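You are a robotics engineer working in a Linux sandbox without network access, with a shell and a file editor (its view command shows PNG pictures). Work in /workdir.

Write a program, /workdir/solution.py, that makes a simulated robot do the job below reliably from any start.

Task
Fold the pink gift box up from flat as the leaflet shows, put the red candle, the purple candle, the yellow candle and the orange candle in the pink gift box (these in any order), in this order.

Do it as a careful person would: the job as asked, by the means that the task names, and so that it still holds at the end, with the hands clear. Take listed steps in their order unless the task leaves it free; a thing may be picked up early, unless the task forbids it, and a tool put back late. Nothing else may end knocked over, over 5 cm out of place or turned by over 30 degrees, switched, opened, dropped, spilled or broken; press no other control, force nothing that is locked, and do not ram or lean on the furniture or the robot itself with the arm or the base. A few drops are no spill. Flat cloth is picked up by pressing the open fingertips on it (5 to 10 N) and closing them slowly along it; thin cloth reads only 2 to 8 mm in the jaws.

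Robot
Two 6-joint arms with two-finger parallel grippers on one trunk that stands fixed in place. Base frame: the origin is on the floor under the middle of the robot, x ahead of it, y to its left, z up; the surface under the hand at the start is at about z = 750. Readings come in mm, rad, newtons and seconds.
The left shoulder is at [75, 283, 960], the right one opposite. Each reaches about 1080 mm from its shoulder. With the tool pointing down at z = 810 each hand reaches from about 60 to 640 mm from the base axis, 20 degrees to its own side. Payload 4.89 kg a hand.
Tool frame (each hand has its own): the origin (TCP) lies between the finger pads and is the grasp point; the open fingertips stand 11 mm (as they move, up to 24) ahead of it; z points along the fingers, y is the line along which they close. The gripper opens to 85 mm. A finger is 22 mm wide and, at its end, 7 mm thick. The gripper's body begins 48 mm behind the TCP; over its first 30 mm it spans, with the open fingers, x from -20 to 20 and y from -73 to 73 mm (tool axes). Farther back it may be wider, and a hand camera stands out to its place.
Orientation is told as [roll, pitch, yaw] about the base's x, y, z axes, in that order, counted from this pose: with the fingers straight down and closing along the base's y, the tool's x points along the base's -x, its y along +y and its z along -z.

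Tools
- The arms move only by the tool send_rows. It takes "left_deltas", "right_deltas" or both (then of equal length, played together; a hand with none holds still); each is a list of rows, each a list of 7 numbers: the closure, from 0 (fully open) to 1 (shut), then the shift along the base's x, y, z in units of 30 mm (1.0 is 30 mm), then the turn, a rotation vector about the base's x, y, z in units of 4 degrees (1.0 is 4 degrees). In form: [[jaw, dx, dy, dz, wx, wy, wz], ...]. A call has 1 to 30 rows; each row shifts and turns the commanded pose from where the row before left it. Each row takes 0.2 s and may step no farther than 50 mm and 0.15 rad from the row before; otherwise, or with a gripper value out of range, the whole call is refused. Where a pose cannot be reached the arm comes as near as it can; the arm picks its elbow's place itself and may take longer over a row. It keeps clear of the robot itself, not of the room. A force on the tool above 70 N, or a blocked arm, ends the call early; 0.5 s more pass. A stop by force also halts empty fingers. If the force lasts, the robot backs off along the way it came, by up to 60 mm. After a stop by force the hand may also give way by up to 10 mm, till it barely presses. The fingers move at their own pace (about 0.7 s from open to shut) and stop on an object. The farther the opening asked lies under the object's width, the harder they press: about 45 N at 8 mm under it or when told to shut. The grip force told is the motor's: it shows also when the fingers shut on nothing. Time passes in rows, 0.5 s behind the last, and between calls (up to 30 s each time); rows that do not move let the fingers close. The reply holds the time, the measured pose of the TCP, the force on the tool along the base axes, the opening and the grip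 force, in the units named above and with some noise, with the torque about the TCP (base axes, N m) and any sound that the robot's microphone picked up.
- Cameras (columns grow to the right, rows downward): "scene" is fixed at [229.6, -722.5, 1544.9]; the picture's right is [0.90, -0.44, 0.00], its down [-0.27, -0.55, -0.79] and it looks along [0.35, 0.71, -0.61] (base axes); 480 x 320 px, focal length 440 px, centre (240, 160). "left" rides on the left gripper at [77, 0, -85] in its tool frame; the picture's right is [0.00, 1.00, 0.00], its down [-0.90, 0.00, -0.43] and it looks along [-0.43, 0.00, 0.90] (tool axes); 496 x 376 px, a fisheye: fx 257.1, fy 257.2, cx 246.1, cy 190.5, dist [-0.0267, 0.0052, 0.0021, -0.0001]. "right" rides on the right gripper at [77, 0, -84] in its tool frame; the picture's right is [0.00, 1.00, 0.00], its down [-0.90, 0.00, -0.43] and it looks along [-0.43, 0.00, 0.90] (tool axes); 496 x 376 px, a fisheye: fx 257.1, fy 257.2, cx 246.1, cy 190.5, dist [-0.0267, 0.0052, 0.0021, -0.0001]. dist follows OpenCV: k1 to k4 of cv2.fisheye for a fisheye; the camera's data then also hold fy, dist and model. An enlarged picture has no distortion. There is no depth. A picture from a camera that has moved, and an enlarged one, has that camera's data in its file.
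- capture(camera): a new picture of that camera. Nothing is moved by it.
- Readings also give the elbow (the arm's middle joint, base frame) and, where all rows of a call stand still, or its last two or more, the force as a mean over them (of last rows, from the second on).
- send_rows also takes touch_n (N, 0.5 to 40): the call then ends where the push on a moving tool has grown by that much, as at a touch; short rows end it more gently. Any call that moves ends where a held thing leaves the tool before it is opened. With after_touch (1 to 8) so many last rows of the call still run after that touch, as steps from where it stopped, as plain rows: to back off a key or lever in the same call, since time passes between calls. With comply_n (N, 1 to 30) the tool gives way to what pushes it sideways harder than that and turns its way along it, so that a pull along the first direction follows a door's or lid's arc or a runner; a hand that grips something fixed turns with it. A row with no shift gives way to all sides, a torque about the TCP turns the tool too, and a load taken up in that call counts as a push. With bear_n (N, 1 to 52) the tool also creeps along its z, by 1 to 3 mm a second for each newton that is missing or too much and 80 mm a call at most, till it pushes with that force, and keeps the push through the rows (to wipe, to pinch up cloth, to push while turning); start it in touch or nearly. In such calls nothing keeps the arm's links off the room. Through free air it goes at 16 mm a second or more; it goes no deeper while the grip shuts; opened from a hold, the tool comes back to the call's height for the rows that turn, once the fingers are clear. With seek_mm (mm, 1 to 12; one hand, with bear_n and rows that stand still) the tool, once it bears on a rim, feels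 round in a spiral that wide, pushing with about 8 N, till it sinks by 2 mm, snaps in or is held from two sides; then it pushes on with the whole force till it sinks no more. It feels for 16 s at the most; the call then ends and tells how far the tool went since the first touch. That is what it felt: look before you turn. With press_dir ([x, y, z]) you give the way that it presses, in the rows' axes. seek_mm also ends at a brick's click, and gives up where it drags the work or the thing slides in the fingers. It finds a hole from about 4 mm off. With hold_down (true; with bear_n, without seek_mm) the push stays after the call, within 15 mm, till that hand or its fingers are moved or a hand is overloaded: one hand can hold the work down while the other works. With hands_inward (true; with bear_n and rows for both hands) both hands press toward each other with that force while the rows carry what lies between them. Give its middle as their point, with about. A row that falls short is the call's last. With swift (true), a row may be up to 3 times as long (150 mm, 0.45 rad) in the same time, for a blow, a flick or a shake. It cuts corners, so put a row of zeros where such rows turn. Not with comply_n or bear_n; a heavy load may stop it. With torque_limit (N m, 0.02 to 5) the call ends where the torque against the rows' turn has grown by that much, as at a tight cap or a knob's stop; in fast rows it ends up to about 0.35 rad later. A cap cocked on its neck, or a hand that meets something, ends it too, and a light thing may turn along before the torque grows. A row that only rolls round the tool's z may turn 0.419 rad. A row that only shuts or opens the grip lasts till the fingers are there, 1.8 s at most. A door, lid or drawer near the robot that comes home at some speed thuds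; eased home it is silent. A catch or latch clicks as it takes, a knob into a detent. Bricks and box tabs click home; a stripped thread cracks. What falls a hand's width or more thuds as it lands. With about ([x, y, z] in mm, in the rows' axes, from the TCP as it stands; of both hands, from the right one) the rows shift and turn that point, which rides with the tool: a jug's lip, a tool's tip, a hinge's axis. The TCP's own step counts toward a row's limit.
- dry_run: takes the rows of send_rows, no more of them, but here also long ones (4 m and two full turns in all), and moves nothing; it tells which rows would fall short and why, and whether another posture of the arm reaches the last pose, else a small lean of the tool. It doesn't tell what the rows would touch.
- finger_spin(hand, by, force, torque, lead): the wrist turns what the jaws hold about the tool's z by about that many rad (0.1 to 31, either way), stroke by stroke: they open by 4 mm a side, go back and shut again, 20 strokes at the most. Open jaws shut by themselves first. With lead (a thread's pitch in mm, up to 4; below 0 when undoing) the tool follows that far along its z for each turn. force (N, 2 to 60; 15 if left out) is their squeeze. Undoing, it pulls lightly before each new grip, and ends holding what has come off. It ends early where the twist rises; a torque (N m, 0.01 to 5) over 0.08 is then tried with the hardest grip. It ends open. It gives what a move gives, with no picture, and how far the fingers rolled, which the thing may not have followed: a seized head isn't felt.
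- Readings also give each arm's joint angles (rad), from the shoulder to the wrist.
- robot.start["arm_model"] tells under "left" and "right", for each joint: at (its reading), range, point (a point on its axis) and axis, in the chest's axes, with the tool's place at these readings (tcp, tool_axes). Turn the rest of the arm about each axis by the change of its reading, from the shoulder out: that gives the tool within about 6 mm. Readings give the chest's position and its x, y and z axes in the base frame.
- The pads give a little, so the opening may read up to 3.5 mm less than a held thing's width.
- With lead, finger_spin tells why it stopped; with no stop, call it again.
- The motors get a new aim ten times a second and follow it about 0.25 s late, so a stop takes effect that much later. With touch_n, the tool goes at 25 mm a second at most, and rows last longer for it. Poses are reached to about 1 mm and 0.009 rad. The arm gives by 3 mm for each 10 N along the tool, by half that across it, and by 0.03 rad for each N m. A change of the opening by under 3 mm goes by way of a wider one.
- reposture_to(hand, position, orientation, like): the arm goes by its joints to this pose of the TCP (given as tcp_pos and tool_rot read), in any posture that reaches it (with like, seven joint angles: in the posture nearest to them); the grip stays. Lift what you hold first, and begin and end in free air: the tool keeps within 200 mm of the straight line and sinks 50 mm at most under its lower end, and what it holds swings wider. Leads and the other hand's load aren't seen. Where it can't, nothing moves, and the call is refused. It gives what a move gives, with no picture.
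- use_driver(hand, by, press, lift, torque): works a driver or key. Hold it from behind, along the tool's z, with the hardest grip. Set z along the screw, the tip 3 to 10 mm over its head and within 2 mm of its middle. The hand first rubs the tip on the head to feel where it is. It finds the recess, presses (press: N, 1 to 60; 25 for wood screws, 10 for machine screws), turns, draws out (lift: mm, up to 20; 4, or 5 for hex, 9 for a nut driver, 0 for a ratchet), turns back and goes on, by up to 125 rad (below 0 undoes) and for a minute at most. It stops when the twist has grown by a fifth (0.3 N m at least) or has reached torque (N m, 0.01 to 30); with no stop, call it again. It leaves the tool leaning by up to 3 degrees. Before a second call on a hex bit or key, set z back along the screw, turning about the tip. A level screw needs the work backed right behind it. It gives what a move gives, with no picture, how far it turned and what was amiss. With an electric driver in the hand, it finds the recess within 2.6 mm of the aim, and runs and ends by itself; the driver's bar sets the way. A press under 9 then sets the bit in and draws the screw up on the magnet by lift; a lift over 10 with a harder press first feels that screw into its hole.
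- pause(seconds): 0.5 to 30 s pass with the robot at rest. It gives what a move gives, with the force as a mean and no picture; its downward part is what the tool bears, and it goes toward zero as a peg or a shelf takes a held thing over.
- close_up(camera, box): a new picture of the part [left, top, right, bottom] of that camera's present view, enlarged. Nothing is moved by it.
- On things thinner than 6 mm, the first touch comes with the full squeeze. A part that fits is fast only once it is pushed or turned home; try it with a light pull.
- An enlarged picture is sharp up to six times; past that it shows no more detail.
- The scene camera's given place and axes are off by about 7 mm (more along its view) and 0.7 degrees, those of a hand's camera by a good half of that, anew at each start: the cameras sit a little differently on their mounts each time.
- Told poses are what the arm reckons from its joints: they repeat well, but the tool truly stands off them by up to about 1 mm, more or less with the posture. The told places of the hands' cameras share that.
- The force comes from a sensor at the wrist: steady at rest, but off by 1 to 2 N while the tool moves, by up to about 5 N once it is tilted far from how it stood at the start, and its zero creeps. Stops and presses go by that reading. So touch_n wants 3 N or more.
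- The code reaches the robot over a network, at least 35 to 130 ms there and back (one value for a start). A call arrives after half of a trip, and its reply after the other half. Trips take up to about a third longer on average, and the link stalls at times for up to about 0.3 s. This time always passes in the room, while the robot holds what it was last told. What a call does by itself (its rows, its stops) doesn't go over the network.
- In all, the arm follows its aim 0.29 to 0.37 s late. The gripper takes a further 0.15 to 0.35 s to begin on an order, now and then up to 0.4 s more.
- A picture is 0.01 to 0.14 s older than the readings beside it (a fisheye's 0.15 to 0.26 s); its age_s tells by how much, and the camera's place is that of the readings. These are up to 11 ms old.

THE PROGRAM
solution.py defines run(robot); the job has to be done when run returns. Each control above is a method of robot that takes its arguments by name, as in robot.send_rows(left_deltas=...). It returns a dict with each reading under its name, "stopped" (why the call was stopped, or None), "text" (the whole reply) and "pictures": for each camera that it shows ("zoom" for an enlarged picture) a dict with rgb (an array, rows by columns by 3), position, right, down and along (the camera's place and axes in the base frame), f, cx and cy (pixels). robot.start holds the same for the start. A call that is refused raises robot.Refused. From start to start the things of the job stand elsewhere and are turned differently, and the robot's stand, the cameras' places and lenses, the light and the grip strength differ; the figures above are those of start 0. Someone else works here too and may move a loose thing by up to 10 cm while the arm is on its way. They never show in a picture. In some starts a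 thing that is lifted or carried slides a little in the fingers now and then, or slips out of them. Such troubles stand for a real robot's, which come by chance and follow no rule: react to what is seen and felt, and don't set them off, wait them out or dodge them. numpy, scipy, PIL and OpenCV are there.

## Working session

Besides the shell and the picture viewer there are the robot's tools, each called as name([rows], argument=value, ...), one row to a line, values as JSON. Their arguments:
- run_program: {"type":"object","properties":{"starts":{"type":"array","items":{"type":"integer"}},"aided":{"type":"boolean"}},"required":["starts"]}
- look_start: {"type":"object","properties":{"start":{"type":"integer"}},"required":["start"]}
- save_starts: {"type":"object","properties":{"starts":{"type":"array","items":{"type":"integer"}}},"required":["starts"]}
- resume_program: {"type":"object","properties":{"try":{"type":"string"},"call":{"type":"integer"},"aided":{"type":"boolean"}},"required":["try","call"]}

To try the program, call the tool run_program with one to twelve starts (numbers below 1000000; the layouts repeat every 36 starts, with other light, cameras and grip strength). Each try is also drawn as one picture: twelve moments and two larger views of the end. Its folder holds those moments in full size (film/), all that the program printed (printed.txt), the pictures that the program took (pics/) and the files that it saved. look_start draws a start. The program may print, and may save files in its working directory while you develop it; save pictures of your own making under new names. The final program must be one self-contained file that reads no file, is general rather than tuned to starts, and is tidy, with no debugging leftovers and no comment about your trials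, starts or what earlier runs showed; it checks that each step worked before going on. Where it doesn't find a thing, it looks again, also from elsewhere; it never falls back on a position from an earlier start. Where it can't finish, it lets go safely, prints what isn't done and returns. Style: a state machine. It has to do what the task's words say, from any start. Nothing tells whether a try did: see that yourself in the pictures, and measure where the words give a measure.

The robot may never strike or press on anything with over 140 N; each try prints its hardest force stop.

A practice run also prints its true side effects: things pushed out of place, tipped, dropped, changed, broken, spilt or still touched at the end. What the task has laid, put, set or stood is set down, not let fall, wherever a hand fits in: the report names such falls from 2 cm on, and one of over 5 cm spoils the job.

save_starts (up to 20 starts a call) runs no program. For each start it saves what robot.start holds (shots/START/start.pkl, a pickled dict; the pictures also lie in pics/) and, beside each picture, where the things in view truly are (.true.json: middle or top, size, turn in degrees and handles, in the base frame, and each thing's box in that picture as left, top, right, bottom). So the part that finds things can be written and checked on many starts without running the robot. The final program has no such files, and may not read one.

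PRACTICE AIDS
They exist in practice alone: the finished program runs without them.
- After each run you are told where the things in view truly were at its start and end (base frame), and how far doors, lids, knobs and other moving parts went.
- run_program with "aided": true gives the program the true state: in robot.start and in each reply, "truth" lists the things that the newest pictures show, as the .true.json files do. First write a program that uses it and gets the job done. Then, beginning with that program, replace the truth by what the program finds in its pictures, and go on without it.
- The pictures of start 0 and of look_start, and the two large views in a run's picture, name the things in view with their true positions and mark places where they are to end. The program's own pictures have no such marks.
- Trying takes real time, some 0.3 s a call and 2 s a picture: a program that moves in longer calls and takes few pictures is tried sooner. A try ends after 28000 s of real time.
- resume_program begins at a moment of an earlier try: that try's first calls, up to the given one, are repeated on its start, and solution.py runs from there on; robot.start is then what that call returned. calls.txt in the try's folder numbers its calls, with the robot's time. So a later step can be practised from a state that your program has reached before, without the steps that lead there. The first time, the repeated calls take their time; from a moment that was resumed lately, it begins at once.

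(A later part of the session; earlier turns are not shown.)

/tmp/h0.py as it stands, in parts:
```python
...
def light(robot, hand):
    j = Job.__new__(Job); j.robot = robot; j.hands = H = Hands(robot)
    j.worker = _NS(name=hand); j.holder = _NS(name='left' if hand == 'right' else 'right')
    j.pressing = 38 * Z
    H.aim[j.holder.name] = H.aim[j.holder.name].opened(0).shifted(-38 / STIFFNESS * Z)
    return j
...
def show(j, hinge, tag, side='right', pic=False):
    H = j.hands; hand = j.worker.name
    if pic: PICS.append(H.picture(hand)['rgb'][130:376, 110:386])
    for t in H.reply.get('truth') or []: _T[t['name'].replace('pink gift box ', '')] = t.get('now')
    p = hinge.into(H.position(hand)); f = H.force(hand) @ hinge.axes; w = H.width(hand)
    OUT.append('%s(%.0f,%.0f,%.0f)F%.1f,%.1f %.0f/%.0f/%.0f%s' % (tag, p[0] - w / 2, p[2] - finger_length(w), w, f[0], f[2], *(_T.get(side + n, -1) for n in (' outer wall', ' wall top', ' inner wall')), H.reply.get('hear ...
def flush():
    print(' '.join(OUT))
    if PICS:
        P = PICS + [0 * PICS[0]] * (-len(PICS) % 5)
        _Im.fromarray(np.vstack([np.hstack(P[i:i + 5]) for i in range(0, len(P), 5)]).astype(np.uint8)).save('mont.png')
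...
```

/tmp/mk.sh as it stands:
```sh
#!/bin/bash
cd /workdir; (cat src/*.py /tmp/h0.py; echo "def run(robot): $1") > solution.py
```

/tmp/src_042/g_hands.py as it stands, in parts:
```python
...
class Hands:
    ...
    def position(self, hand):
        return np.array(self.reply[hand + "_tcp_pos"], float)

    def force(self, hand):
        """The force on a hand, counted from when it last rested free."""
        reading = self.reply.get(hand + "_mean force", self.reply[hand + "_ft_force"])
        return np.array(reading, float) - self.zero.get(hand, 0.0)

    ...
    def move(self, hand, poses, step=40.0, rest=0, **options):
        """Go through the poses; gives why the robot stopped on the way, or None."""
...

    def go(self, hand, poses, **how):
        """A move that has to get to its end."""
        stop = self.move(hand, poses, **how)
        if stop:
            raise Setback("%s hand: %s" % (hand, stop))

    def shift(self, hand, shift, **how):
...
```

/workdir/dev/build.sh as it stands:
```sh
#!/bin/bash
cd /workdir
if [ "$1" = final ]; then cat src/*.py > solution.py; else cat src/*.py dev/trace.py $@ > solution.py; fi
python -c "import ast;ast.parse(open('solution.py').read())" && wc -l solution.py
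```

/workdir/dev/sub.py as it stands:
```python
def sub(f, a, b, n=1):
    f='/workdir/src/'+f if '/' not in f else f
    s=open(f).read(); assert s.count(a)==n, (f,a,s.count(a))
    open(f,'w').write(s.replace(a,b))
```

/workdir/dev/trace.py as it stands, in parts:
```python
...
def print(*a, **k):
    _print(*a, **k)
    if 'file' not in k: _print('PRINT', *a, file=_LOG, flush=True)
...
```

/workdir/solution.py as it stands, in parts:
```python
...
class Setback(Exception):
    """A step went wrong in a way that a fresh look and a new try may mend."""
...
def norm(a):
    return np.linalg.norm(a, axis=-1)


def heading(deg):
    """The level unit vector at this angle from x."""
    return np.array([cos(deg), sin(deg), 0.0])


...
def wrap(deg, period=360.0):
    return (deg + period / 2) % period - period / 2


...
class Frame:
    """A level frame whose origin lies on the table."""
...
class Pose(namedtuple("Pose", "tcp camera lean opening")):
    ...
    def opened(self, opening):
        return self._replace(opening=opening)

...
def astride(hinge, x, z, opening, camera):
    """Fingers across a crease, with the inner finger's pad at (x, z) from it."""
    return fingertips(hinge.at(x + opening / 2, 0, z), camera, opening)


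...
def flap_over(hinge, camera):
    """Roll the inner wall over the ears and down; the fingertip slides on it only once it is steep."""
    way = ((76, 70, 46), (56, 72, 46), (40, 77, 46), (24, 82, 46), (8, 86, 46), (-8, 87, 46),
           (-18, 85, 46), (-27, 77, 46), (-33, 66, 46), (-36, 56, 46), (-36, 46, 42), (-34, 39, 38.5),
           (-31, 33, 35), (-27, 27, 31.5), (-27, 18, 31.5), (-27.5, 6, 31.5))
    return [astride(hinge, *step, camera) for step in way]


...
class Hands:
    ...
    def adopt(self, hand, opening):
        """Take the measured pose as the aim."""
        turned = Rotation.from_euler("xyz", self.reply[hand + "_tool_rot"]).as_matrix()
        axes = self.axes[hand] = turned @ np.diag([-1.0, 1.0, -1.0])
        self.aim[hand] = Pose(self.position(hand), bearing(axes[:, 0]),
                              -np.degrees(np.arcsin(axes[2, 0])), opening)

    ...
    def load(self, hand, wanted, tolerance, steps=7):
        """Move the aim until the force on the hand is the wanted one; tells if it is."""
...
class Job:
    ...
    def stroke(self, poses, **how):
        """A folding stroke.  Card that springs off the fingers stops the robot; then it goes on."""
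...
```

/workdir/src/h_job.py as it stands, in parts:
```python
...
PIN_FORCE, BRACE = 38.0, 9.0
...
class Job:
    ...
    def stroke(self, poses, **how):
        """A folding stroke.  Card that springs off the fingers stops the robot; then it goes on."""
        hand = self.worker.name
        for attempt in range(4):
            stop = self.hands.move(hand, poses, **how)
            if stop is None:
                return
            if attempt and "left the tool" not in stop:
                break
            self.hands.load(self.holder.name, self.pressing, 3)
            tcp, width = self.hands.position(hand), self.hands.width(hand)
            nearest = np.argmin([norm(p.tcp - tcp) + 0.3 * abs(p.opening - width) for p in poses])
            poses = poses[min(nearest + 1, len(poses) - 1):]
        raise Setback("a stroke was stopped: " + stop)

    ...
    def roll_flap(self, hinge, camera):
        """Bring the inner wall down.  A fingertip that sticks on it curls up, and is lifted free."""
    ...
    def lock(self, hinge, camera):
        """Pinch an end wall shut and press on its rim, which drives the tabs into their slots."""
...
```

```bash
cd /workdir; cat > /tmp/ed4.py <<'E'
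exec(open('/workdir/dev/sub.py').read())
sub('g_hands.py','''    def go(self, hand, poses, **how):
        """A move that has to get to its end."""
        stop = self.move(hand, poses, **how)
        if stop:
            raise Setback("%s hand: %s" % (hand, stop))
''','''    def still_ahead(self, hand, poses):
        """The poses that a stopped hand has not yet passed."""
        tcp, width = self.position(hand), self.width(hand)
        nearest = np.argmin([norm(p.tcp - tcp) + 0.3 * abs(p.opening - width) for p in poses])
        return poses[min(nearest + 1, len(poses) - 1):]

    def go(self, hand, poses, **how):
        """A move that has to get to its end; it goes on if only card has sprung off the fingers."""
        for _ in range(4):
            stop = self.move(hand, poses, **how)
            if stop is None:
                return
            if self.gripping[hand] or "left the tool" not in stop:
                break
            poses = self.still_ahead(hand, poses)
        raise Setback("%s hand: %s" % (hand, stop))
''')
sub('h_job.py','''            tcp, width = self.hands.position(hand), self.hands.width(hand)
            nearest = np.argmin([norm(p.tcp - tcp) + 0.3 * abs(p.opening - width) for p in poses])
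            poses = poses[min(nearest + 1, len(poses) - 1):]
''','''            poses = self.hands.still_ahead(hand, poses)
''')
E
python /tmp/ed4.py
cat >> /tmp/h0.py <<'E'

def from_over(robot, hand, side, flip_to):
    """from the first pose of flap_over on, with the program's own roll_flap and lock"""
    j = light(robot, hand); H = j.hands
    H.aim[hand] = a = H.aim[hand].opened(46); cam = a.camera
    yaw = min((cam + 90, cam - 90), key=lambda y: abs(wrap(y - flip_to)))
    hinge = Frame(a.tip - (76 + 23) * heading(yaw), yaw)
    print('hinge', hinge.origin.round(1), round(yaw, 1))
    take = H.take
    def logged(r):
        out = take(r)
        if 'left_tcp_pos' in r:
            show(j, hinge, '\n', side); OUT.append('H%s %s' % (H.force(j.holder.name).round(), (r.get('stopped') or '')[:60]))
        return out
    H.take = logged
    try:
        j.roll_flap(hinge, cam); H.take = take; show(j, hinge, '\nrolled', side, True); H.take = logged
        j.lock(hinge, cam)
    except Setback as e: print(e)
    H.take = take; show(j, hinge, '\nend%d' % H.clicks, side, True); flush()
E
/tmp/mk.sh "from_over(robot,'left','left',106)"; tail -1 solution.py
```

```text
def run(robot): from_over(robot,'left','left',106)
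```

resume_program(try="076_start144", call=137, aided=true)

```text
start 144: the program ran to its end; ended at 451 s after 12 calls; force stops 0; side effects: gift box is still touched; picture: runs/077_start144/film.png
truly, at the start (base frame, mm): pink gift box middle [643.0, 216.0, 751.0], turned -74.0 degrees; red candle middle [525.0, 426.0, 769.0], turned -64.0 degrees; pink gift box inside top [647.0, 217.0, 753.0], turned -74.0 degrees; purple candle middle [805.0, 287.0, 769.0], turned 154.0 degrees; yellow candle middle [737.0, -83.0, 769.0], turned -169.0 degrees; orange candle middle [649.0, -91.0, 769.0], turned 158.0 degrees; pink gift box left front ear middle [520.0, 310.0, 751.0], turned to 0.0 degrees (shut 90.0, open 0.0); pink gift box left inner wall middle [592.0, 393.0, 751.0], turned to 0.0 degrees (shut 90.0, open 0.0); pink gift box left wall top middle [600.0, 365.0, 751.0], turned to 0.0 degrees (shut 90.0, open 0.0); pink gift box left outer wall middle [608.0, 336.0, 751.0], turned to 0.0 degrees (shut 90.0, open 0.0); pink gift box front wall middle [553.0, 190.0, 751.0], turned to 0.0 degrees (shut 90.0, open 0.0); pink gift box right front ear middle [589.0, 71.0, 751.0], turned to 0.0 degrees (shut 90.0, open 0.0); pink gift box right inner wall middle [694.0, 39.0, 751.0], turned to 0.0 degrees (shut 90.0, open 0.0); pink gift box right wall top middle [686.0, 67.0, 751.0], turned to 0.0 degrees (shut 90.0, open 0.0); pink gift box right outer wall middle [678.0, 96.0, 751.0], turned to 0.0 degrees (shut 90.0, open 0.0); pink gift box left back ear middle [697.0, 361.0, 751.0], turned to 0.0 degrees (shut 90.0, open 0.0)
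truly, at the end (base frame, mm): pink gift box middle [599.0, 156.0, 751.0], turned -74.0 degrees; red candle middle [776.0, 430.0, 769.0], turned -79.0 degrees; pink gift box inside top [603.0, 158.0, 753.0], turned -74.0 degrees; purple candle middle [805.0, 287.0, 769.0], turned 154.0 degrees; yellow candle middle [737.0, -83.0, 769.0], turned -169.0 degrees; orange candle middle [649.0, -91.0, 769.0], turned 158.0 degrees; pink gift box left wall top middle [573.0, 248.0, 804.0], turned to 93.6 degrees (shut 90.0, open 0.0); pink gift box left inner wall middle [574.0, 244.0, 778.0], turned to 85.6 degrees (shut 90.0, open 0.0); pink gift box left outer wall middle [572.0, 251.0, 778.0], turned to 89.5 degrees (shut 90.0, open 0.0); pink gift box front wall middle [534.0, 138.0, 778.0], turned to 87.4 degrees (shut 90.0, open 0.0); pink gift box back wall middle [665.0, 175.0, 778.0], turned to 86.1 degrees (shut 90.0, open 0.0); pink gift box left front ear middle [536.0, 237.0, 778.0], turned to 89.5 degrees (shut 90.0, open 0.0); pink gift box right outer wall middle [634.0, 36.0, 752.0], turned to 0.1 degrees (shut 90.0, open 0.0); pink gift box right back ear middle [705.0, 58.0, 776.0], turned to -12.9 degrees (shut 90.0, open 0.0); pink gift box right front ear middle [556.0, 17.0, 776.0], turned to -24.6 degrees (shut 90.0, open 0.0); pink gift box right wall top middle [642.0, 8.0, 752.0], turned to -0.0 degrees (shut 90.0, open 0.0)
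truly, parts that move: pink gift box left front ear turns from 90 (shut) to 0 (open) degrees: 0 at the start, -49.7 to 145.4 on the way, 89.5 at the end; pink gift box left inner wall turns from 90 (shut) to 0 (open) degrees: 0 at the start, 0 to 108.6 on the way, 85.6 at the end; pink gift box left wall top turns from 90 (shut) to 0 (open) degrees: 0 at the start, 0 to 98.9 on the way, 93.6 at the end; pink gift box left outer wall turns from 90 (shut) to 0 (open) degrees: 0 at the start, 0 to 90.5 on the way, 89.5 at the end; pink gift box front wall turns from 90 (shut) to 0 (open) degrees: 0 at the start, 0 to 152.2 on the way, 87.4 at the end; pink gift box right front ear turns from 90 (shut) to 0 (open) degrees: 0 at the start, -49.7 to 0.1 on the way, -24.6 at the end; pink gift box right inner wall turns from 90 (shut) to 0 (open) degrees: 0 at the start, 0 to 0 on the way, -0 at the end; pink gift box right wall top turns from 90 (shut) to 0 (open) degrees: 0 at the start, 0 to 0 on the way, -0 at the end
hinge [572.  250.2 750. ] -253.4

(75,70,46)F-0.6,0.4 47/17/4 H[ 0.  1. 35.]  
(-18,85,46)F2.4,0.7 90/31/10 H[ 0.  0. 35.]  
(-28,7,32)F-0.7,1.9 90/99/57 H[ 0.  1. 35.]  
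rolled(-28,7,32)F-0.7,1.9 90/99/57 
(-8,8,10)F2.2,3.7 90/72/109 H[ 0.  1. 35.]  
(-15,6,20)F0.2,0.3 90/77/102 H[-0.  1. 35.]  
(-14,72,20)F-0.0,0.5 90/78/101 H[-0.  1. 36.]  
(-7,66,0)F0.4,0.4 90/78/101 H[-0.  1. 35.]  
(-7,55,0)F-0.1,17.1 90/89/90click, click H[ 1.  1. 35.]  
(-7,55,0)F-0.5,19.4 90/94/86 H[ 1.  1. 35.]  
(-6,80,0)F0.3,0.3 90/94/86 H[ 0.  1. 35.]  
end2(-6,80,0)F0.3,0.3 90/94/86
```

```bash
cd /workdir; cat >> /tmp/h0.py <<'E'

def from_stop(robot, hand, side, origin, yaw):
    j = light(robot, hand); H = j.hands; print(robot.start.get('stopped'))
    H.adopt(j.holder.name, 0)
    cam = H.aim[hand].camera; hinge = Frame(origin, yaw)
    cam = min((yaw + 90, yaw - 90), key=lambda y: abs(wrap(y - cam)))
    over = flap_over(hinge, cam)
    show(j, hinge, 'start', side, True)
    take = H.take
    def logged(r):
        out = take(r)
        if 'left_tcp_pos' in r:
            show(j, hinge, '\n', side); OUT.append('H%s %s' % (H.force(j.holder.name).round(), (r.get('stopped') or '')[:60]))
        return out
    H.take = logged
    try:
        H.load(j.holder.name, j.pressing, 3)
        j.stroke(H.still_ahead(hand, over[1:]), step=4, rest=1)
        for _ in range(3):
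            if H.force(hand)[2] > 13:
                j.stroke([astride(hinge, -41, 38, 46, cam)], step=6, rest=2)
                j.stroke(over[-4:], step=4, rest=1)
        H.take = take; show(j, hinge, '\nrolled', side, True); H.take = logged
        j.lock(hinge, cam)
    except Setback as e: print(e)
    H.take = take; show(j, hinge, '\nend%d' % H.clicks, side, True); flush()
E
/tmp/mk.sh "from_stop(robot,'left','left',(572,250.2),106.6)"; tail -1 solution.py
```

```text
def run(robot): from_stop(robot,'left','left',(572,250.2),106.6)
```

resume_program(try="076_start144", call=139, aided=true)

```text
start 144: the program ran to its end; ended at 461 s after 16 calls; force stops 0; side effects: gift box is still touched; picture: runs/078_start144/film.png
truly, at the start (base frame, mm): pink gift box middle [643.0, 216.0, 751.0], turned -74.0 degrees; red candle middle [525.0, 426.0, 769.0], turned -64.0 degrees; pink gift box inside top [647.0, 217.0, 753.0], turned -74.0 degrees; purple candle middle [805.0, 287.0, 769.0], turned 154.0 degrees; yellow candle middle [737.0, -83.0, 769.0], turned -169.0 degrees; orange candle middle [649.0, -91.0, 769.0], turned 158.0 degrees; pink gift box left front ear middle [520.0, 310.0, 751.0], turned to 0.0 degrees (shut 90.0, open 0.0); pink gift box left inner wall middle [592.0, 393.0, 751.0], turned to 0.0 degrees (shut 90.0, open 0.0); pink gift box left wall top middle [600.0, 365.0, 751.0], turned to 0.0 degrees (shut 90.0, open 0.0); pink gift box left outer wall middle [608.0, 336.0, 751.0], turned to 0.0 degrees (shut 90.0, open 0.0); pink gift box front wall middle [553.0, 190.0, 751.0], turned to 0.0 degrees (shut 90.0, open 0.0); pink gift box right front ear middle [589.0, 71.0, 751.0], turned to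 0.0 degrees (shut 90.0, open 0.0); pink gift box right inner wall middle [694.0, 39.0, 751.0], turned to 0.0 degrees (shut 90.0, open 0.0); pink gift box right wall top middle [686.0, 67.0, 751.0], turned to 0.0 degrees (shut 90.0, open 0.0); pink gift box right outer wall middle [678.0, 96.0, 751.0], turned to 0.0 degrees (shut 90.0, open 0.0); pink gift box left back ear middle [697.0, 361.0, 751.0], turned to 0.0 degrees (shut 90.0, open 0.0)
truly, at the end (base frame, mm): pink gift box middle [600.0, 156.0, 751.0], turned -74.0 degrees; red candle middle [776.0, 430.0, 769.0], turned -79.0 degrees; pink gift box inside top [604.0, 157.0, 753.0], turned -74.0 degrees; purple candle middle [805.0, 287.0, 769.0], turned 154.0 degrees; yellow candle middle [737.0, -83.0, 769.0], turned -169.0 degrees; orange candle middle [649.0, -91.0, 769.0], turned 158.0 degrees; pink gift box left wall top middle [573.0, 248.0, 805.0], turned to 90.1 degrees (shut 90.0, open 0.0); pink gift box left inner wall middle [574.0, 244.0, 778.0], turned to 89.1 degrees (shut 90.0, open 0.0); pink gift box left outer wall middle [572.0, 251.0, 778.0], turned to 89.4 degrees (shut 90.0, open 0.0); pink gift box front wall middle [535.0, 137.0, 778.0], turned to 87.4 degrees (shut 90.0, open 0.0); pink gift box back wall middle [665.0, 175.0, 778.0], turned to 86.1 degrees (shut 90.0, open 0.0); pink gift box left front ear middle [537.0, 237.0, 778.0], turned to 89.5 degrees (shut 90.0, open 0.0); pink gift box right outer wall middle [635.0, 36.0, 752.0], turned to 0.1 degrees (shut 90.0, open 0.0); pink gift box right back ear middle [706.0, 58.0, 776.0], turned to -12.9 degrees (shut 90.0, open 0.0); pink gift box right front ear middle [557.0, 17.0, 776.0], turned to -24.6 degrees (shut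 90.0, open 0.0); pink gift box right wall top middle [643.0, 7.0, 752.0], turned to -0.0 degrees (shut 90.0, open 0.0)
truly, parts that move: pink gift box left front ear turns from 90 (shut) to 0 (open) degrees: 0 at the start, 0 to 90 on the way, 89.5 at the end; pink gift box left inner wall turns from 90 (shut) to 0 (open) degrees: 0 at the start, 0 to 108.3 on the way, 89.1 at the end; pink gift box left wall top turns from 90 (shut) to 0 (open) degrees: 0 at the start, 0 to 98.9 on the way, 90.1 at the end; pink gift box left outer wall turns from 90 (shut) to 0 (open) degrees: 0 at the start, 0 to 90.5 on the way, 89.4 at the end; pink gift box front wall turns from 90 (shut) to 0 (open) degrees: 0 at the start, 0 to 88 on the way, 87.4 at the end; pink gift box right front ear turns from 90 (shut) to 0 (open) degrees: 0 at the start, -24.7 to 0 on the way, -24.6 at the end; pink gift box right inner wall turns from 90 (shut) to 0 (open) degrees: 0 at the start, 0 to 0 on the way, 0 at the end; pink gift box right wall top turns from 90 (shut) to 0 (open) degrees: 0 at the start, 0 to 0 on the way, -0 at the end
stopped in row 20 (left hand): the held thing left the tool; the commanded pose is now the measured one
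start(-32,34,34)F-0.1,0.0 90/99/29 
(-32,36,32)F-0.3,1.1 90/98/28 H[-1.  1.  1.] stopped in row 7 (left hand): the held thing left the tool;  
(-32,36,32)F-0.2,1.1 90/98/28 H[-4. -2. 24.]  
(-31,37,32)F0.0,1.0 90/98/27 H[-4. -2. 33.]  
(-31,37,32)F0.3,1.1 90/98/27 H[-2. -2. 35.]  
(-31,37,32)F0.2,1.1 90/98/27 H[-1. -0. 36.]  
(-28,7,32)F-2.0,2.2 90/99/59 H[-1.  0. 36.]  
rolled(-28,7,32)F-2.0,2.2 90/99/59 
(-8,8,9)F-4.9,6.0 90/72/108 H[-1.  1. 36.]  
(-13,6,20)F-0.5,0.8 90/78/101 H[-1.  0. 36.]  
(-13,72,20)F-0.8,-0.1 90/79/100 H[-1.  0. 37.]  
(-6,66,0)F-0.6,0.7 90/79/100 H[-1.  0. 36.]  
(-6,55,0)F-0.6,17.9 90/89/90click, click H[-0.  1. 36.]  
(-6,55,0)F-0.9,20.3 90/90/89 H[-0.  1. 36.]  
(-6,80,0)F-0.7,0.2 89/90/89 H[-1.  1. 36.]  
end2(-6,80,0)F-0.7,0.2 89/90/89
```

```bash
cd /workdir; cat > /tmp/ed5.py <<'E'
exec(open('/workdir/dev/sub.py').read())
sub('h_job.py','''        """A folding stroke.  Card that springs off the fingers stops the robot; then it goes on."""
        hand = self.worker.name
        for attempt in range(4):
            stop = self.hands.move(hand, poses, **how)
''','''        """A folding stroke.  It goes on after a stop, once the holder presses again."""
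        hand = self.worker.name
        for attempt in range(5):
            if self.hands.force(self.holder.name)[2] < PIN_FORCE / 2:
                self.hands.load(self.holder.name, self.pressing, 3)
            stop = self.hands.move(hand, poses, **how)
''')
sub('h_job.py','''            self.hands.load(self.holder.name, self.pressing, 3)
            poses = self.hands.still_ahead(hand, poses)
''','''            poses = self.hands.still_ahead(hand, poses)
''')
E
python /tmp/ed5.py; sed -n '/def stroke/,/def lift_edge/p' src/h_job.py; grep -h " H \[" runs/0[45]*/log.txt 2>/dev/null | grep "stroke" | sed 's/.* H \[//; s/\].*//' | awk '{print int($3/4)*4}' | sort -n | uniq -c | tr '\n' ';'; (OMP_NUM_THREADS=1 python dev/mock.py 0 > /tmp/o0 2>&1 & OMP_NUM_THREADS=1 python dev/mock.py 33 > /tmp/o1 2>&1; wait; cat /tmp/o0 /tmp/o1); dev/build.sh final; cp solution.py dev/final_v4.py
```

```text
    def stroke(self, poses, **how):
        """A folding stroke.  It goes on after a stop, once the holder presses again."""
        hand = self.worker.name
        for attempt in range(5):
            if self.hands.force(self.holder.name)[2] < PIN_FORCE / 2:
                self.hands.load(self.holder.name, self.pressing, 3)
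            stop = self.hands.move(hand, poses, **how)
            if stop is None:
                return
            if attempt and "left the tool" not in stop:
                break
            poses = self.hands.still_ahead(hand, poses)
        raise Setback("a stroke was stopped: " + stop)

    def lift_edge(self, hinge, camera, lift):
      7 0;      1 4;      4 16;      1 20;      5 24;      4 28;    271 32;   1920 36;      1 40;done
0 CCpwpwDpefDpefkkkkk t603 calls 223 pics 43 real 115 candle 14@fold_ears
done
33 CLpwDpwDpefDpefkkkkk t618 calls 226 pics 43 real 50 candle 13@fold_flap
1797 solution.py
```

run_program(starts=[146,147,148,149,150,151,152,153,154,155,156,180], aided=false)

```text
start 146: the program ran to its end; ended at 739 s after 296 calls; force stops 0; side effects: none; picture: runs/079_start146/film.png
truly, at the start (base frame, mm): pink gift box middle [822.0, -457.0, 751.0], turned -139.0 degrees; red candle middle [1006.0, -243.0, 769.0], turned 10.0 degrees; pink gift box inside top [825.0, -460.0, 753.0], turned -139.0 degrees; purple candle middle [867.0, -182.0, 769.0], turned -86.0 degrees; yellow candle middle [486.0, -486.0, 769.0], turned 11.0 degrees; orange candle middle [572.0, -563.0, 769.0], turned 92.0 degrees; green t-shirt middle [414.0, -801.0, 781.0], its own corners (two of the hem, then the upper outer ends) [[370.0, -805.0, 752.0], [419.0, -772.0, 751.0], [452.0, -718.0, 751.0], [406.0, -861.0, 751.0]], the middle of its top edge [473.0, -770.0, 769.0], 20% lying open; pink gift box right front ear middle [668.0, -469.0, 751.0], turned to 0.0 degrees (shut 90.0, open 0.0); pink gift box right inner wall middle [683.0, -577.0, 751.0], turned to 0.0 degrees (shut 90.0, open 0.0); pink gift box right wall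 top middle [705.0, -558.0, 751.0], turned to 0.0 degrees (shut 90.0, open 0.0)
truly, at the end (base frame, mm): pink gift box middle [743.0, -360.0, 751.0], turned 149.0 degrees; red candle middle [695.0, -333.0, 772.0], turned -5.0 degrees; pink gift box inside top [741.0, -363.0, 753.0], turned 149.0 degrees; purple candle middle [727.0, -388.0, 772.0], turned -41.0 degrees; yellow candle middle [792.0, -391.0, 772.0], turned 11.0 degrees; orange candle middle [760.0, -334.0, 772.0], turned 152.0 degrees; green t-shirt middle [414.0, -801.0, 781.0], its own corners (two of the hem, then the upper outer ends) [[370.0, -805.0, 752.0], [419.0, -772.0, 751.0], [452.0, -718.0, 751.0], [406.0, -861.0, 751.0]], the middle of its top edge [473.0, -770.0, 769.0], 20% lying open
truly, parts that move: pink gift box right front ear turns from 90 (shut) to 0 (open) degrees: 0 at the start, -41 to 142.5 on the way, 89.6 at the end; pink gift box right inner wall turns from 90 (shut) to 0 (open) degrees: 0 at the start, 0 to 109.4 on the way, 92.6 at the end; pink gift box right wall top turns from 90 (shut) to 0 (open) degrees: 0 at the start, 0 to 98 on the way, 86.6 at the end; pink gift box front wall turns from 90 (shut) to 0 (open) degrees: 0 at the start, 0 to 149.9 on the way, 89 at the end; pink gift box right outer wall turns from 90 (shut) to 0 (open) degrees: 0 at the start, 0 to 90.1 on the way, 89.4 at the end; pink gift box back wall turns from 90 (shut) to 0 (open) degrees: 0 at the start, 0 to 146.7 on the way, 86.1 at the end; pink gift box right back ear turns from 90 (shut) to 0 (open) degrees: 0 at the start, -27.9 to 141 on the way, 89.5 at the end; pink gift box left front ear turns from 90 (shut) to 0 (open) degrees: 0 at the start, -41 to 141.7 on the way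, 89.6 at the end
done

start 147: the program ran to its end; ended at 729 s after 284 calls; force stops 0; side effects: none; picture: runs/079_start147/film.png
truly, at the start (base frame, mm): pink gift box middle [496.0, 197.0, 751.0], turned -110.0 degrees; red candle middle [525.0, 496.0, 769.0], turned -157.0 degrees; pink gift box inside top [500.0, 195.0, 753.0], turned -110.0 degrees; purple candle middle [725.0, 350.0, 769.0], turned 96.0 degrees; yellow candle middle [408.0, -153.0, 769.0], turned 86.0 degrees; orange candle middle [556.0, -116.0, 769.0], turned -178.0 degrees; pink gift box right back ear middle [541.0, 49.0, 751.0], turned to 0.0 degrees (shut 90.0, open 0.0); green t-shirt middle [559.0, -324.0, 781.0], its own corners (two of the hem, then the upper outer ends) [[531.0, -358.0, 752.0], [542.0, -300.0, 751.0], [527.0, -238.0, 751.0], [596.0, -372.0, 751.0]], the middle of its top edge [579.0, -260.0, 769.0], 20% lying open; pink gift box left front ear middle [451.0, 345.0, 751.0], turned to 0.0 degrees (shut 90.0, open 0.0); cream ribbon reel middle [878.0, -90.0, 760.0], turned -90.0 degrees; pink gift box right inner wall middle [434.0, 23.0, 751.0], turned to 0.0 degrees (shut 90.0, open 0.0); pink gift box right wall top middle [444.0, 51.0, 751.0], turned to 0.0 degrees (shut 90.0, open 0.0); pink gift box right outer wall middle [454.0, 79.0, 751.0], turned to 0.0 degrees (shut 90.0, open 0.0); pink gift box left wall top middle [548.0, 342.0, 751.0], turned to 0.0 degrees (shut 90.0, open 0.0); pink gift box left outer wall middle [538.0, 314.0, 751.0], turned to 0.0 degrees (shut 90.0, open 0.0); pink gift box back wall middle [584.0, 165.0, 751.0], turned to 0.0 degrees (shut 90.0, open 0.0)
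truly, at the end (base frame, mm): pink gift box middle [499.0, 178.0, 751.0], turned 1.0 degrees; red candle middle [556.0, 182.0, 772.0], turned 127.0 degrees; pink gift box inside top [499.0, 182.0, 753.0], turned 1.0 degrees; purple candle middle [501.0, 142.0, 772.0], turned 21.0 degrees; yellow candle middle [444.0, 181.0, 772.0], turned 131.0 degrees; orange candle middle [499.0, 213.0, 772.0], turned 157.0 degrees; pink gift box left wall top middle [404.0, 177.0, 804.0], turned to 91.6 degrees (shut 90.0, open 0.0); pink gift box back wall middle [499.0, 245.0, 778.0], turned to 88.4 degrees (shut 90.0, open 0.0); pink gift box left outer wall middle [401.0, 176.0, 778.0], turned to 89.5 degrees (shut 90.0, open 0.0); pink gift box left inner wall middle [408.0, 177.0, 778.0], turned to 87.6 degrees (shut 90.0, open 0.0); pink gift box right wall top middle [595.0, 179.0, 804.0], turned to 93.7 degrees (shut 90.0, open 0.0); pink gift box right inner wall middle [591.0, 179.0, 778.0], turned to 85.5 degrees (shut 90.0, open 0.0); pink gift box front wall middle [500.0, 111.0, 778.0], turned to 89.3 degrees (shut 90.0, open 0.0); pink gift box right outer wall middle [598.0, 179.0, 778.0], turned to 89.5 degrees (shut 90.0, open 0.0)
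truly, parts that move: pink gift box right back ear turns from 90 (shut) to 0 (open) degrees: 0 at the start, -35.6 to 143.4 on the way, 89.6 at the end; pink gift box left front ear turns from 90 (shut) to 0 (open) degrees: 0 at the start, -53.7 to 144.8 on the way, 89.6 at the end; pink gift box right inner wall turns from 90 (shut) to 0 (open) degrees: 0 at the start, 0 to 107.6 on the way, 85.5 at the end; pink gift box right wall top turns from 90 (shut) to 0 (open) degrees: 0 at the start, 0 to 98.7 on the way, 93.7 at the end; pink gift box right outer wall turns from 90 (shut) to 0 (open) degrees: 0 at the start, 0 to 90.5 on the way, 89.5 at the end; pink gift box left wall top turns from 90 (shut) to 0 (open) degrees: 0 at the start, 0 to 98.7 on the way, 91.6 at the end; pink gift box left outer wall turns from 90 (shut) to 0 (open) degrees: 0 at the start, 0 to 90.5 on the way, 89.5 at the end; pink gift box back wall turns from 90 (shut) to 0 (open) degrees: 0 at the start, 0 to 148.6 on the way, 88.4 at the end
setback in pack: the orange candle is gone
done

start 148: the program ran to its end; ended at 686 s after 282 calls; force stops 0; side effects: none; picture: runs/079_start148/film.png
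truly, at the start (base frame, mm): pink gift box middle [729.0, -473.0, 751.0], turned 59.0 degrees; red candle middle [782.0, -187.0, 769.0], turned -127.0 degrees; pink gift box inside top [725.0, -471.0, 753.0], turned 59.0 degrees; purple candle middle [1031.0, -297.0, 769.0], turned -58.0 degrees; yellow candle middle [481.0, -621.0, 769.0], turned -148.0 degrees; orange candle middle [392.0, -534.0, 769.0], turned -19.0 degrees; green t-shirt middle [344.0, -801.0, 781.0], its own corners (two of the hem, then the upper outer ends) [[299.0, -805.0, 752.0], [348.0, -772.0, 751.0], [381.0, -718.0, 751.0], [335.0, -861.0, 751.0]], the middle of its top edge [403.0, -770.0, 769.0], 20% lying open
truly, at the end (base frame, mm): pink gift box middle [666.0, -424.0, 751.0], turned -11.0 degrees; red candle middle [673.0, -397.0, 772.0], turned -82.0 degrees; pink gift box inside top [667.0, -420.0, 753.0], turned -11.0 degrees; purple candle middle [720.0, -437.0, 772.0], turned -104.0 degrees; yellow candle middle [661.0, -457.0, 772.0], turned -58.0 degrees; orange candle middle [611.0, -417.0, 772.0], turned 11.0 degrees; green t-shirt middle [344.0, -801.0, 781.0], its own corners (two of the hem, then the upper outer ends) [[299.0, -805.0, 752.0], [348.0, -772.0, 751.0], [381.0, -718.0, 751.0], [335.0, -861.0, 751.0]], the middle of its top edge [403.0, -770.0, 769.0], 20% lying open; pink gift box left front ear middle [565.0, -444.0, 779.0], turned to 89.5 degrees (shut 90.0, open 0.0); pink gift box left wall top middle [573.0, -406.0, 805.0], turned to 89.0 degrees (shut 90.0, open 0.0); pink gift box left outer wall middle [570.0, -405.0, 778.0], turned to 89.4 degrees (shut 90.0, open 0.0); pink gift box left inner wall middle [577.0, -406.0, 779.0], turned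 to 90.2 degrees (shut 90.0, open 0.0); pink gift box front wall middle [653.0, -491.0, 778.0], turned to 86.1 degrees (shut 90.0, open 0.0); pink gift box left back ear middle [580.0, -369.0, 777.0], turned to 89.6 degrees (shut 90.0, open 0.0)
truly, parts that move: pink gift box back wall turns from 90 (shut) to 0 (open) degrees: 0 at the start, 0 to 151.1 on the way, 89.6 at the end; pink gift box left back ear turns from 90 (shut) to 0 (open) degrees: 0 at the start, -45.8 to 140.6 on the way, 89.6 at the end; pink gift box right back ear turns from 90 (shut) to 0 (open) degrees: 0 at the start, -45.8 to 145.2 on the way, 89.6 at the end; pink gift box left outer wall turns from 90 (shut) to 0 (open) degrees: 0 at the start, 0 to 90.2 on the way, 89.4 at the end; pink gift box right outer wall turns from 90 (shut) to 0 (open) degrees: 0 at the start, 0 to 90.2 on the way, 89.4 at the end; pink gift box front wall turns from 90 (shut) to 0 (open) degrees: 0 at the start, 0 to 146.7 on the way, 86.1 at the end; pink gift box left wall top turns from 90 (shut) to 0 (open) degrees: 0 at the start, 0 to 99 on the way, 89 at the end; pink gift box right wall top turns from 90 (shut) to 0 (open) degrees: 0 at the start, 0 to 99.1 on the way, 88.5 at the end
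done

start 149: the program ran to its end; ended at 763 s after 280 calls; force stops 0; side effects: none; picture: runs/079_start149/film.png
truly, at the start (base frame, mm): pink gift box middle [645.0, 246.0, 751.0], turned 125.0 degrees; red candle middle [517.0, 518.0, 769.0], turned -78.0 degrees; pink gift box inside top [642.0, 244.0, 753.0], turned 125.0 degrees; purple candle middle [613.0, 446.0, 769.0], turned -43.0 degrees; yellow candle middle [551.0, -102.0, 769.0], turned 93.0 degrees; orange candle middle [624.0, -126.0, 769.0], turned 121.0 degrees; pink gift box right inner wall middle [539.0, 397.0, 751.0], turned to 0.0 degrees (shut 90.0, open 0.0); pink gift box right wall top middle [556.0, 373.0, 751.0], turned to 0.0 degrees (shut 90.0, open 0.0); pink gift box right back ear middle [499.0, 295.0, 751.0], turned to 0.0 degrees (shut 90.0, open 0.0); pink gift box right outer wall middle [573.0, 348.0, 751.0], turned to 0.0 degrees (shut 90.0, open 0.0); pink gift box left back ear middle [642.0, 91.0, 751.0], turned to 0.0 degrees (shut 90.0, open 0.0); pink gift box right front ear middle [649.0, 401.0, 751.0], turned to 0.0 degrees (shut 90.0, open 0.0); pink gift box back wall middle [569.0, 192.0, 751.0], turned to 0.0 degrees (shut 90.0, open 0.0); pink gift box left wall top middle [734.0, 119.0, 751.0], turned to 0.0 degrees (shut 90.0, open 0.0); pink gift box left inner wall middle [751.0, 95.0, 751.0], turned to 0.0 degrees (shut 90.0, open 0.0); pink gift box left outer wall middle [717.0, 144.0, 751.0], turned to 0.0 degrees (shut 90.0, open 0.0)
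truly, at the end (base frame, mm): pink gift box middle [621.0, 195.0, 751.0], turned 45.0 degrees; red candle middle [580.0, 159.0, 772.0], turned 41.0 degrees; pink gift box inside top [618.0, 198.0, 753.0], turned 45.0 degrees; purple candle middle [598.0, 218.0, 772.0], turned -28.0 degrees; yellow candle middle [642.0, 176.0, 772.0], turned 108.0 degrees; orange candle middle [659.0, 237.0, 772.0], turned -164.0 degrees; pink gift box left wall top middle [554.0, 128.0, 805.0], turned to 87.6 degrees (shut 90.0, open 0.0); pink gift box left outer wall middle [551.0, 125.0, 778.0], turned to 89.4 degrees (shut 90.0, open 0.0); pink gift box left inner wall middle [556.0, 130.0, 779.0], turned to 91.6 degrees (shut 90.0, open 0.0); pink gift box back wall middle [573.0, 242.0, 778.0], turned to 89.2 degrees (shut 90.0, open 0.0); pink gift box front wall middle [669.0, 147.0, 778.0], turned to 86.0 degrees (shut 90.0, open 0.0); pink gift box right wall top middle [688.0, 263.0, 804.0], turned to 91.0 degrees (shut 90.0, open 0.0); pink gift box right inner wall middle [685.0, 260.0, 778.0], turned to 88.2 degrees (shut 90.0, open 0.0)
truly, parts that move: pink gift box right inner wall turns from 90 (shut) to 0 (open) degrees: 0 at the start, -0.7 to 108.1 on the way, 88.2 at the end; pink gift box right wall top turns from 90 (shut) to 0 (open) degrees: 0 at the start, 0 to 98.7 on the way, 91 at the end; pink gift box right back ear turns from 90 (shut) to 0 (open) degrees: 0 at the start, -36.8 to 145.3 on the way, 89.6 at the end; pink gift box right outer wall turns from 90 (shut) to 0 (open) degrees: 0 at the start, 0 to 90.5 on the way, 89.4 at the end; pink gift box left back ear turns from 90 (shut) to 0 (open) degrees: 0 at the start, -36.8 to 143.7 on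 the way, 89.6 at the end; pink gift box right front ear turns from 90 (shut) to 0 (open) degrees: 0 at the start, -27.9 to 144.6 on the way, 89.5 at the end; pink gift box back wall turns from 90 (shut) to 0 (open) degrees: 0 at the start, 0 to 148.9 on the way, 89.2 at the end; pink gift box left wall top turns from 90 (shut) to 0 (open) degrees: 0 at the start, 0 to 97.8 on the way, 87.6 at the end
done

start 150: the program ran to its end; ended at 840 s after 307 calls; force stops 0; side effects: none; picture: runs/079_start150/film.png
truly, at the start (base frame, mm): pink gift box middle [598.0, 264.0, 751.0], turned -92.0 degrees; red candle middle [516.0, 489.0, 769.0], turned 12.0 degrees; pink gift box inside top [602.0, 263.0, 753.0], turned -92.0 degrees; purple candle middle [749.0, 429.0, 769.0], turned -78.0 degrees; yellow candle middle [533.0, -81.0, 769.0], turned 114.0 degrees; orange candle middle [635.0, -108.0, 769.0], turned 7.0 degrees; pink gift box right inner wall middle [591.0, 79.0, 751.0], turned to 0.0 degrees (shut 90.0, open 0.0); pink gift box right wall top middle [592.0, 109.0, 751.0], turned to 0.0 degrees (shut 90.0, open 0.0); pink gift box right outer wall middle [593.0, 139.0, 751.0], turned to 0.0 degrees (shut 90.0, open 0.0); pink gift box right front ear middle [502.0, 143.0, 751.0], turned to 0.0 degrees (shut 90.0, open 0.0); pink gift box right back ear middle [685.0, 136.0, 751.0], turned to 0.0 degrees (shut 90.0, open 0.0); pink gift box left front ear middle [511.0, 392.0, 751.0], turned to 0.0 degrees (shut 90.0, open 0.0); pink gift box front wall middle [505.0, 267.0, 751.0], turned to 0.0 degrees (shut 90.0, open 0.0); green t-shirt middle [560.0, -324.0, 781.0], its own corners (two of the hem, then the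 upper outer ends) [[531.0, -358.0, 752.0], [542.0, -300.0, 751.0], [527.0, -238.0, 751.0], [596.0, -372.0, 751.0]], the middle of its top edge [579.0, -260.0, 769.0], 20% lying open; pink gift box back wall middle [691.0, 260.0, 751.0], turned to 0.0 degrees (shut 90.0, open 0.0); cream ribbon reel middle [878.0, -90.0, 760.0], turned -90.0 degrees
truly, at the end (base frame, mm): pink gift box middle [563.0, 198.0, 751.0], turned -2.0 degrees; red candle middle [565.0, 230.0, 772.0], turned 12.0 degrees; pink gift box inside top [563.0, 202.0, 753.0], turned -2.0 degrees; purple candle middle [506.0, 206.0, 772.0], turned -3.0 degrees; yellow candle middle [561.0, 164.0, 772.0], turned 81.0 degrees; orange candle middle [618.0, 203.0, 772.0], turned 37.0 degrees; pink gift box left wall top middle [467.0, 202.0, 805.0], turned to 89.1 degrees (shut 90.0, open 0.0); pink gift box left outer wall middle [464.0, 202.0, 778.0], turned to 89.4 degrees (shut 90.0, open 0.0); pink gift box left inner wall middle [471.0, 202.0, 779.0], turned to 90.1 degrees (shut 90.0, open 0.0); pink gift box front wall middle [560.0, 132.0, 778.0], turned to 89.8 degrees (shut 90.0, open 0.0); pink gift box back wall middle [565.0, 267.0, 778.0], turned to 86.1 degrees (shut 90.0, open 0.0); pink gift box right wall top middle [658.0, 195.0, 804.0], turned to 90.9 degrees (shut 90.0, open 0.0); pink gift box right inner wall middle [654.0, 195.0, 778.0], turned to 88.3 degrees (shut 90.0, open 0.0)
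truly, parts that move: pink gift box right inner wall turns from 90 (shut) to 0 (open) degrees: 0 at the start, 0 to 108.4 on the way, 88.3 at the end; pink gift box right wall top turns from 90 (shut) to 0 (open) degrees: 0 at the start, 0 to 99.2 on the way, 90.9 at the end; pink gift box right outer wall turns from 90 (shut) to 0 (open) degrees: 0 at the start, 0 to 90.3 on the way, 89.4 at the end; pink gift box right front ear turns from 90 (shut) to 0 (open) degrees: 0 at the start, -50.5 to 144.6 on the way, 89.6 at the end; pink gift box right back ear turns from 90 (shut) to 0 (open) degrees: 0 at the start, -35.7 to 145.5 on the way, 89.5 at the end; pink gift box left front ear turns from 90 (shut) to 0 (open) degrees: 0 at the start, -50.5 to 144.2 on the way, 89.6 at the end; pink gift box front wall turns from 90 (shut) to 0 (open) degrees: 0 at the start, 0 to 152.4 on the way, 89.8 at the end; pink gift box back wall turns from 90 (shut) to 0 (open) degrees: 0 at the start, 0 to 148.7 on the way, 86.1 at the end
done

start 151: the program ran to its end; ended at 680 s after 269 calls; force stops 0; side effects: none; picture: runs/079_start151/film.png
truly, at the start (base frame, mm): pink gift box middle [758.0, -351.0, 751.0], turned 12.0 degrees; red candle middle [894.0, -155.0, 769.0], turned -156.0 degrees; pink gift box inside top [757.0, -347.0, 753.0], turned 12.0 degrees; purple candle middle [813.0, -108.0, 769.0], turned 85.0 degrees; yellow candle middle [497.0, -491.0, 769.0], turned -110.0 degrees; orange candle middle [523.0, -593.0, 769.0], turned -162.0 degrees; pink gift box left front ear middle [655.0, -466.0, 751.0], turned to 0.0 degrees (shut 90.0, open 0.0); pink gift box left inner wall middle [578.0, -389.0, 751.0], turned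 to 0.0 degrees (shut 90.0, open 0.0); pink gift box left wall top middle [607.0, -383.0, 751.0], turned to 0.0 degrees (shut 90.0, open 0.0); green t-shirt middle [308.0, -766.0, 781.0], its own corners (two of the hem, then the upper outer ends) [[264.0, -770.0, 752.0], [313.0, -737.0, 751.0], [346.0, -683.0, 751.0], [300.0, -826.0, 751.0]], the middle of its top edge [367.0, -734.0, 769.0], 20% lying open; pink gift box left outer wall middle [636.0, -377.0, 751.0], turned to 0.0 degrees (shut 90.0, open 0.0); cream ribbon reel middle [699.0, -826.0, 760.0], turned -135.0 degrees; pink gift box left back ear middle [618.0, -287.0, 751.0], turned to 0.0 degrees (shut 90.0, open 0.0); pink gift box front wall middle [777.0, -442.0, 751.0], turned to 0.0 degrees (shut 90.0, open 0.0); pink gift box back wall middle [739.0, -260.0, 751.0], turned to 0.0 degrees (shut 90.0, open 0.0)
truly, at the end (base frame, mm): pink gift box middle [746.0, -327.0, 751.0], turned 82.0 degrees; red candle middle [774.0, -330.0, 772.0], turned -171.0 degrees; pink gift box inside top [742.0, -326.0, 753.0], turned 82.0 degrees; purple candle middle [711.0, -322.0, 772.0], turned 55.0 degrees; yellow candle middle [751.0, -271.0, 772.0], turned -35.0 degrees; orange candle middle [737.0, -381.0, 772.0], turned -72.0 degrees; green t-shirt middle [308.0, -766.0, 781.0], its own corners (two of the hem, then the upper outer ends) [[264.0, -770.0, 752.0], [313.0, -737.0, 751.0], [346.0, -683.0, 751.0], [300.0, -826.0, 751.0]], the middle of its top edge [367.0, -734.0, 769.0], 20% lying open
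truly, parts that move: pink gift box left front ear turns from 90 (shut) to 0 (open) degrees: 0 at the start, -37.7 to 146.3 on the way, 89.5 at the end; pink gift box left inner wall turns from 90 (shut) to 0 (open) degrees: 0 at the start, 0 to 108.4 on the way, 87.6 at the end; pink gift box left wall top turns from 90 (shut) to 0 (open) degrees: 0 at the start, 0 to 99.2 on the way, 91.6 at the end; pink gift box left outer wall turns from 90 (shut) to 0 (open) degrees: 0 at the start, 0 to 90.4 on the way, 89.4 at the end; pink gift box left back ear turns from 90 (shut) to 0 (open) degrees: 0 at the start, -28.5 to 145.2 on the way, 89.6 at the end; pink gift box front wall turns from 90 (shut) to 0 (open) degrees: 0 at the start, 0 to 149.1 on the way, 86.1 at the end; pink gift box back wall turns from 90 (shut) to 0 (open) degrees: 0 at the start, 0 to 147 on the way, 89.4 at the end; pink gift box right outer wall turns from 90 (shut) to 0 (open) degrees: 0 at the start, 0 to 89.9 on the way, 89.4 at the end
done

start 152: the program ran to its end; ended at 716 s after 290 calls; force stops 0; side effects: none; picture: runs/079_start152/film.png
truly, at the start (base frame, mm): pink gift box middle [725.0, -434.0, 751.0], turned -119.0 degrees; red candle middle [775.0, -188.0, 769.0], turned 63.0 degrees; pink gift box inside top [728.0, -436.0, 753.0], turned -119.0 degrees; purple candle middle [898.0, -199.0, 769.0], turned -25.0 degrees; yellow candle middle [462.0, -414.0, 769.0], turned 132.0 degrees; orange candle middle [497.0, -622.0, 769.0], turned 152.0 degrees; green t-shirt middle [308.0, -766.0, 781.0], its own corners (two of the hem, then the upper outer ends) [[264.0, -770.0, 752.0], [313.0, -737.0, 751.0], [346.0, -683.0, 751.0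], [300.0, -826.0, 751.0]], the middle of its top edge [367.0, -734.0, 769.0], 20% lying open; pink gift box right front ear middle [584.0, -497.0, 751.0], turned to 0.0 degrees (shut 90.0, open 0.0); pink gift box right inner wall middle [634.0, -594.0, 751.0], turned to 0.0 degrees (shut 90.0, open 0.0); pink gift box right wall top middle [649.0, -569.0, 751.0], turned to 0.0 degrees (shut 90.0, open 0.0); pink gift box right outer wall middle [663.0, -543.0, 751.0], turned to 0.0 degrees (shut 90.0, open 0.0); pink gift box left front ear middle [705.0, -280.0, 751.0], turned to 0.0 degrees (shut 90.0, open 0.0); pink gift box front wall middle [643.0, -388.0, 751.0], turned to 0.0 degrees (shut 90.0, open 0.0); pink gift box right back ear middle [744.0, -587.0, 751.0], turned to 0.0 degrees (shut 90.0, open 0.0)
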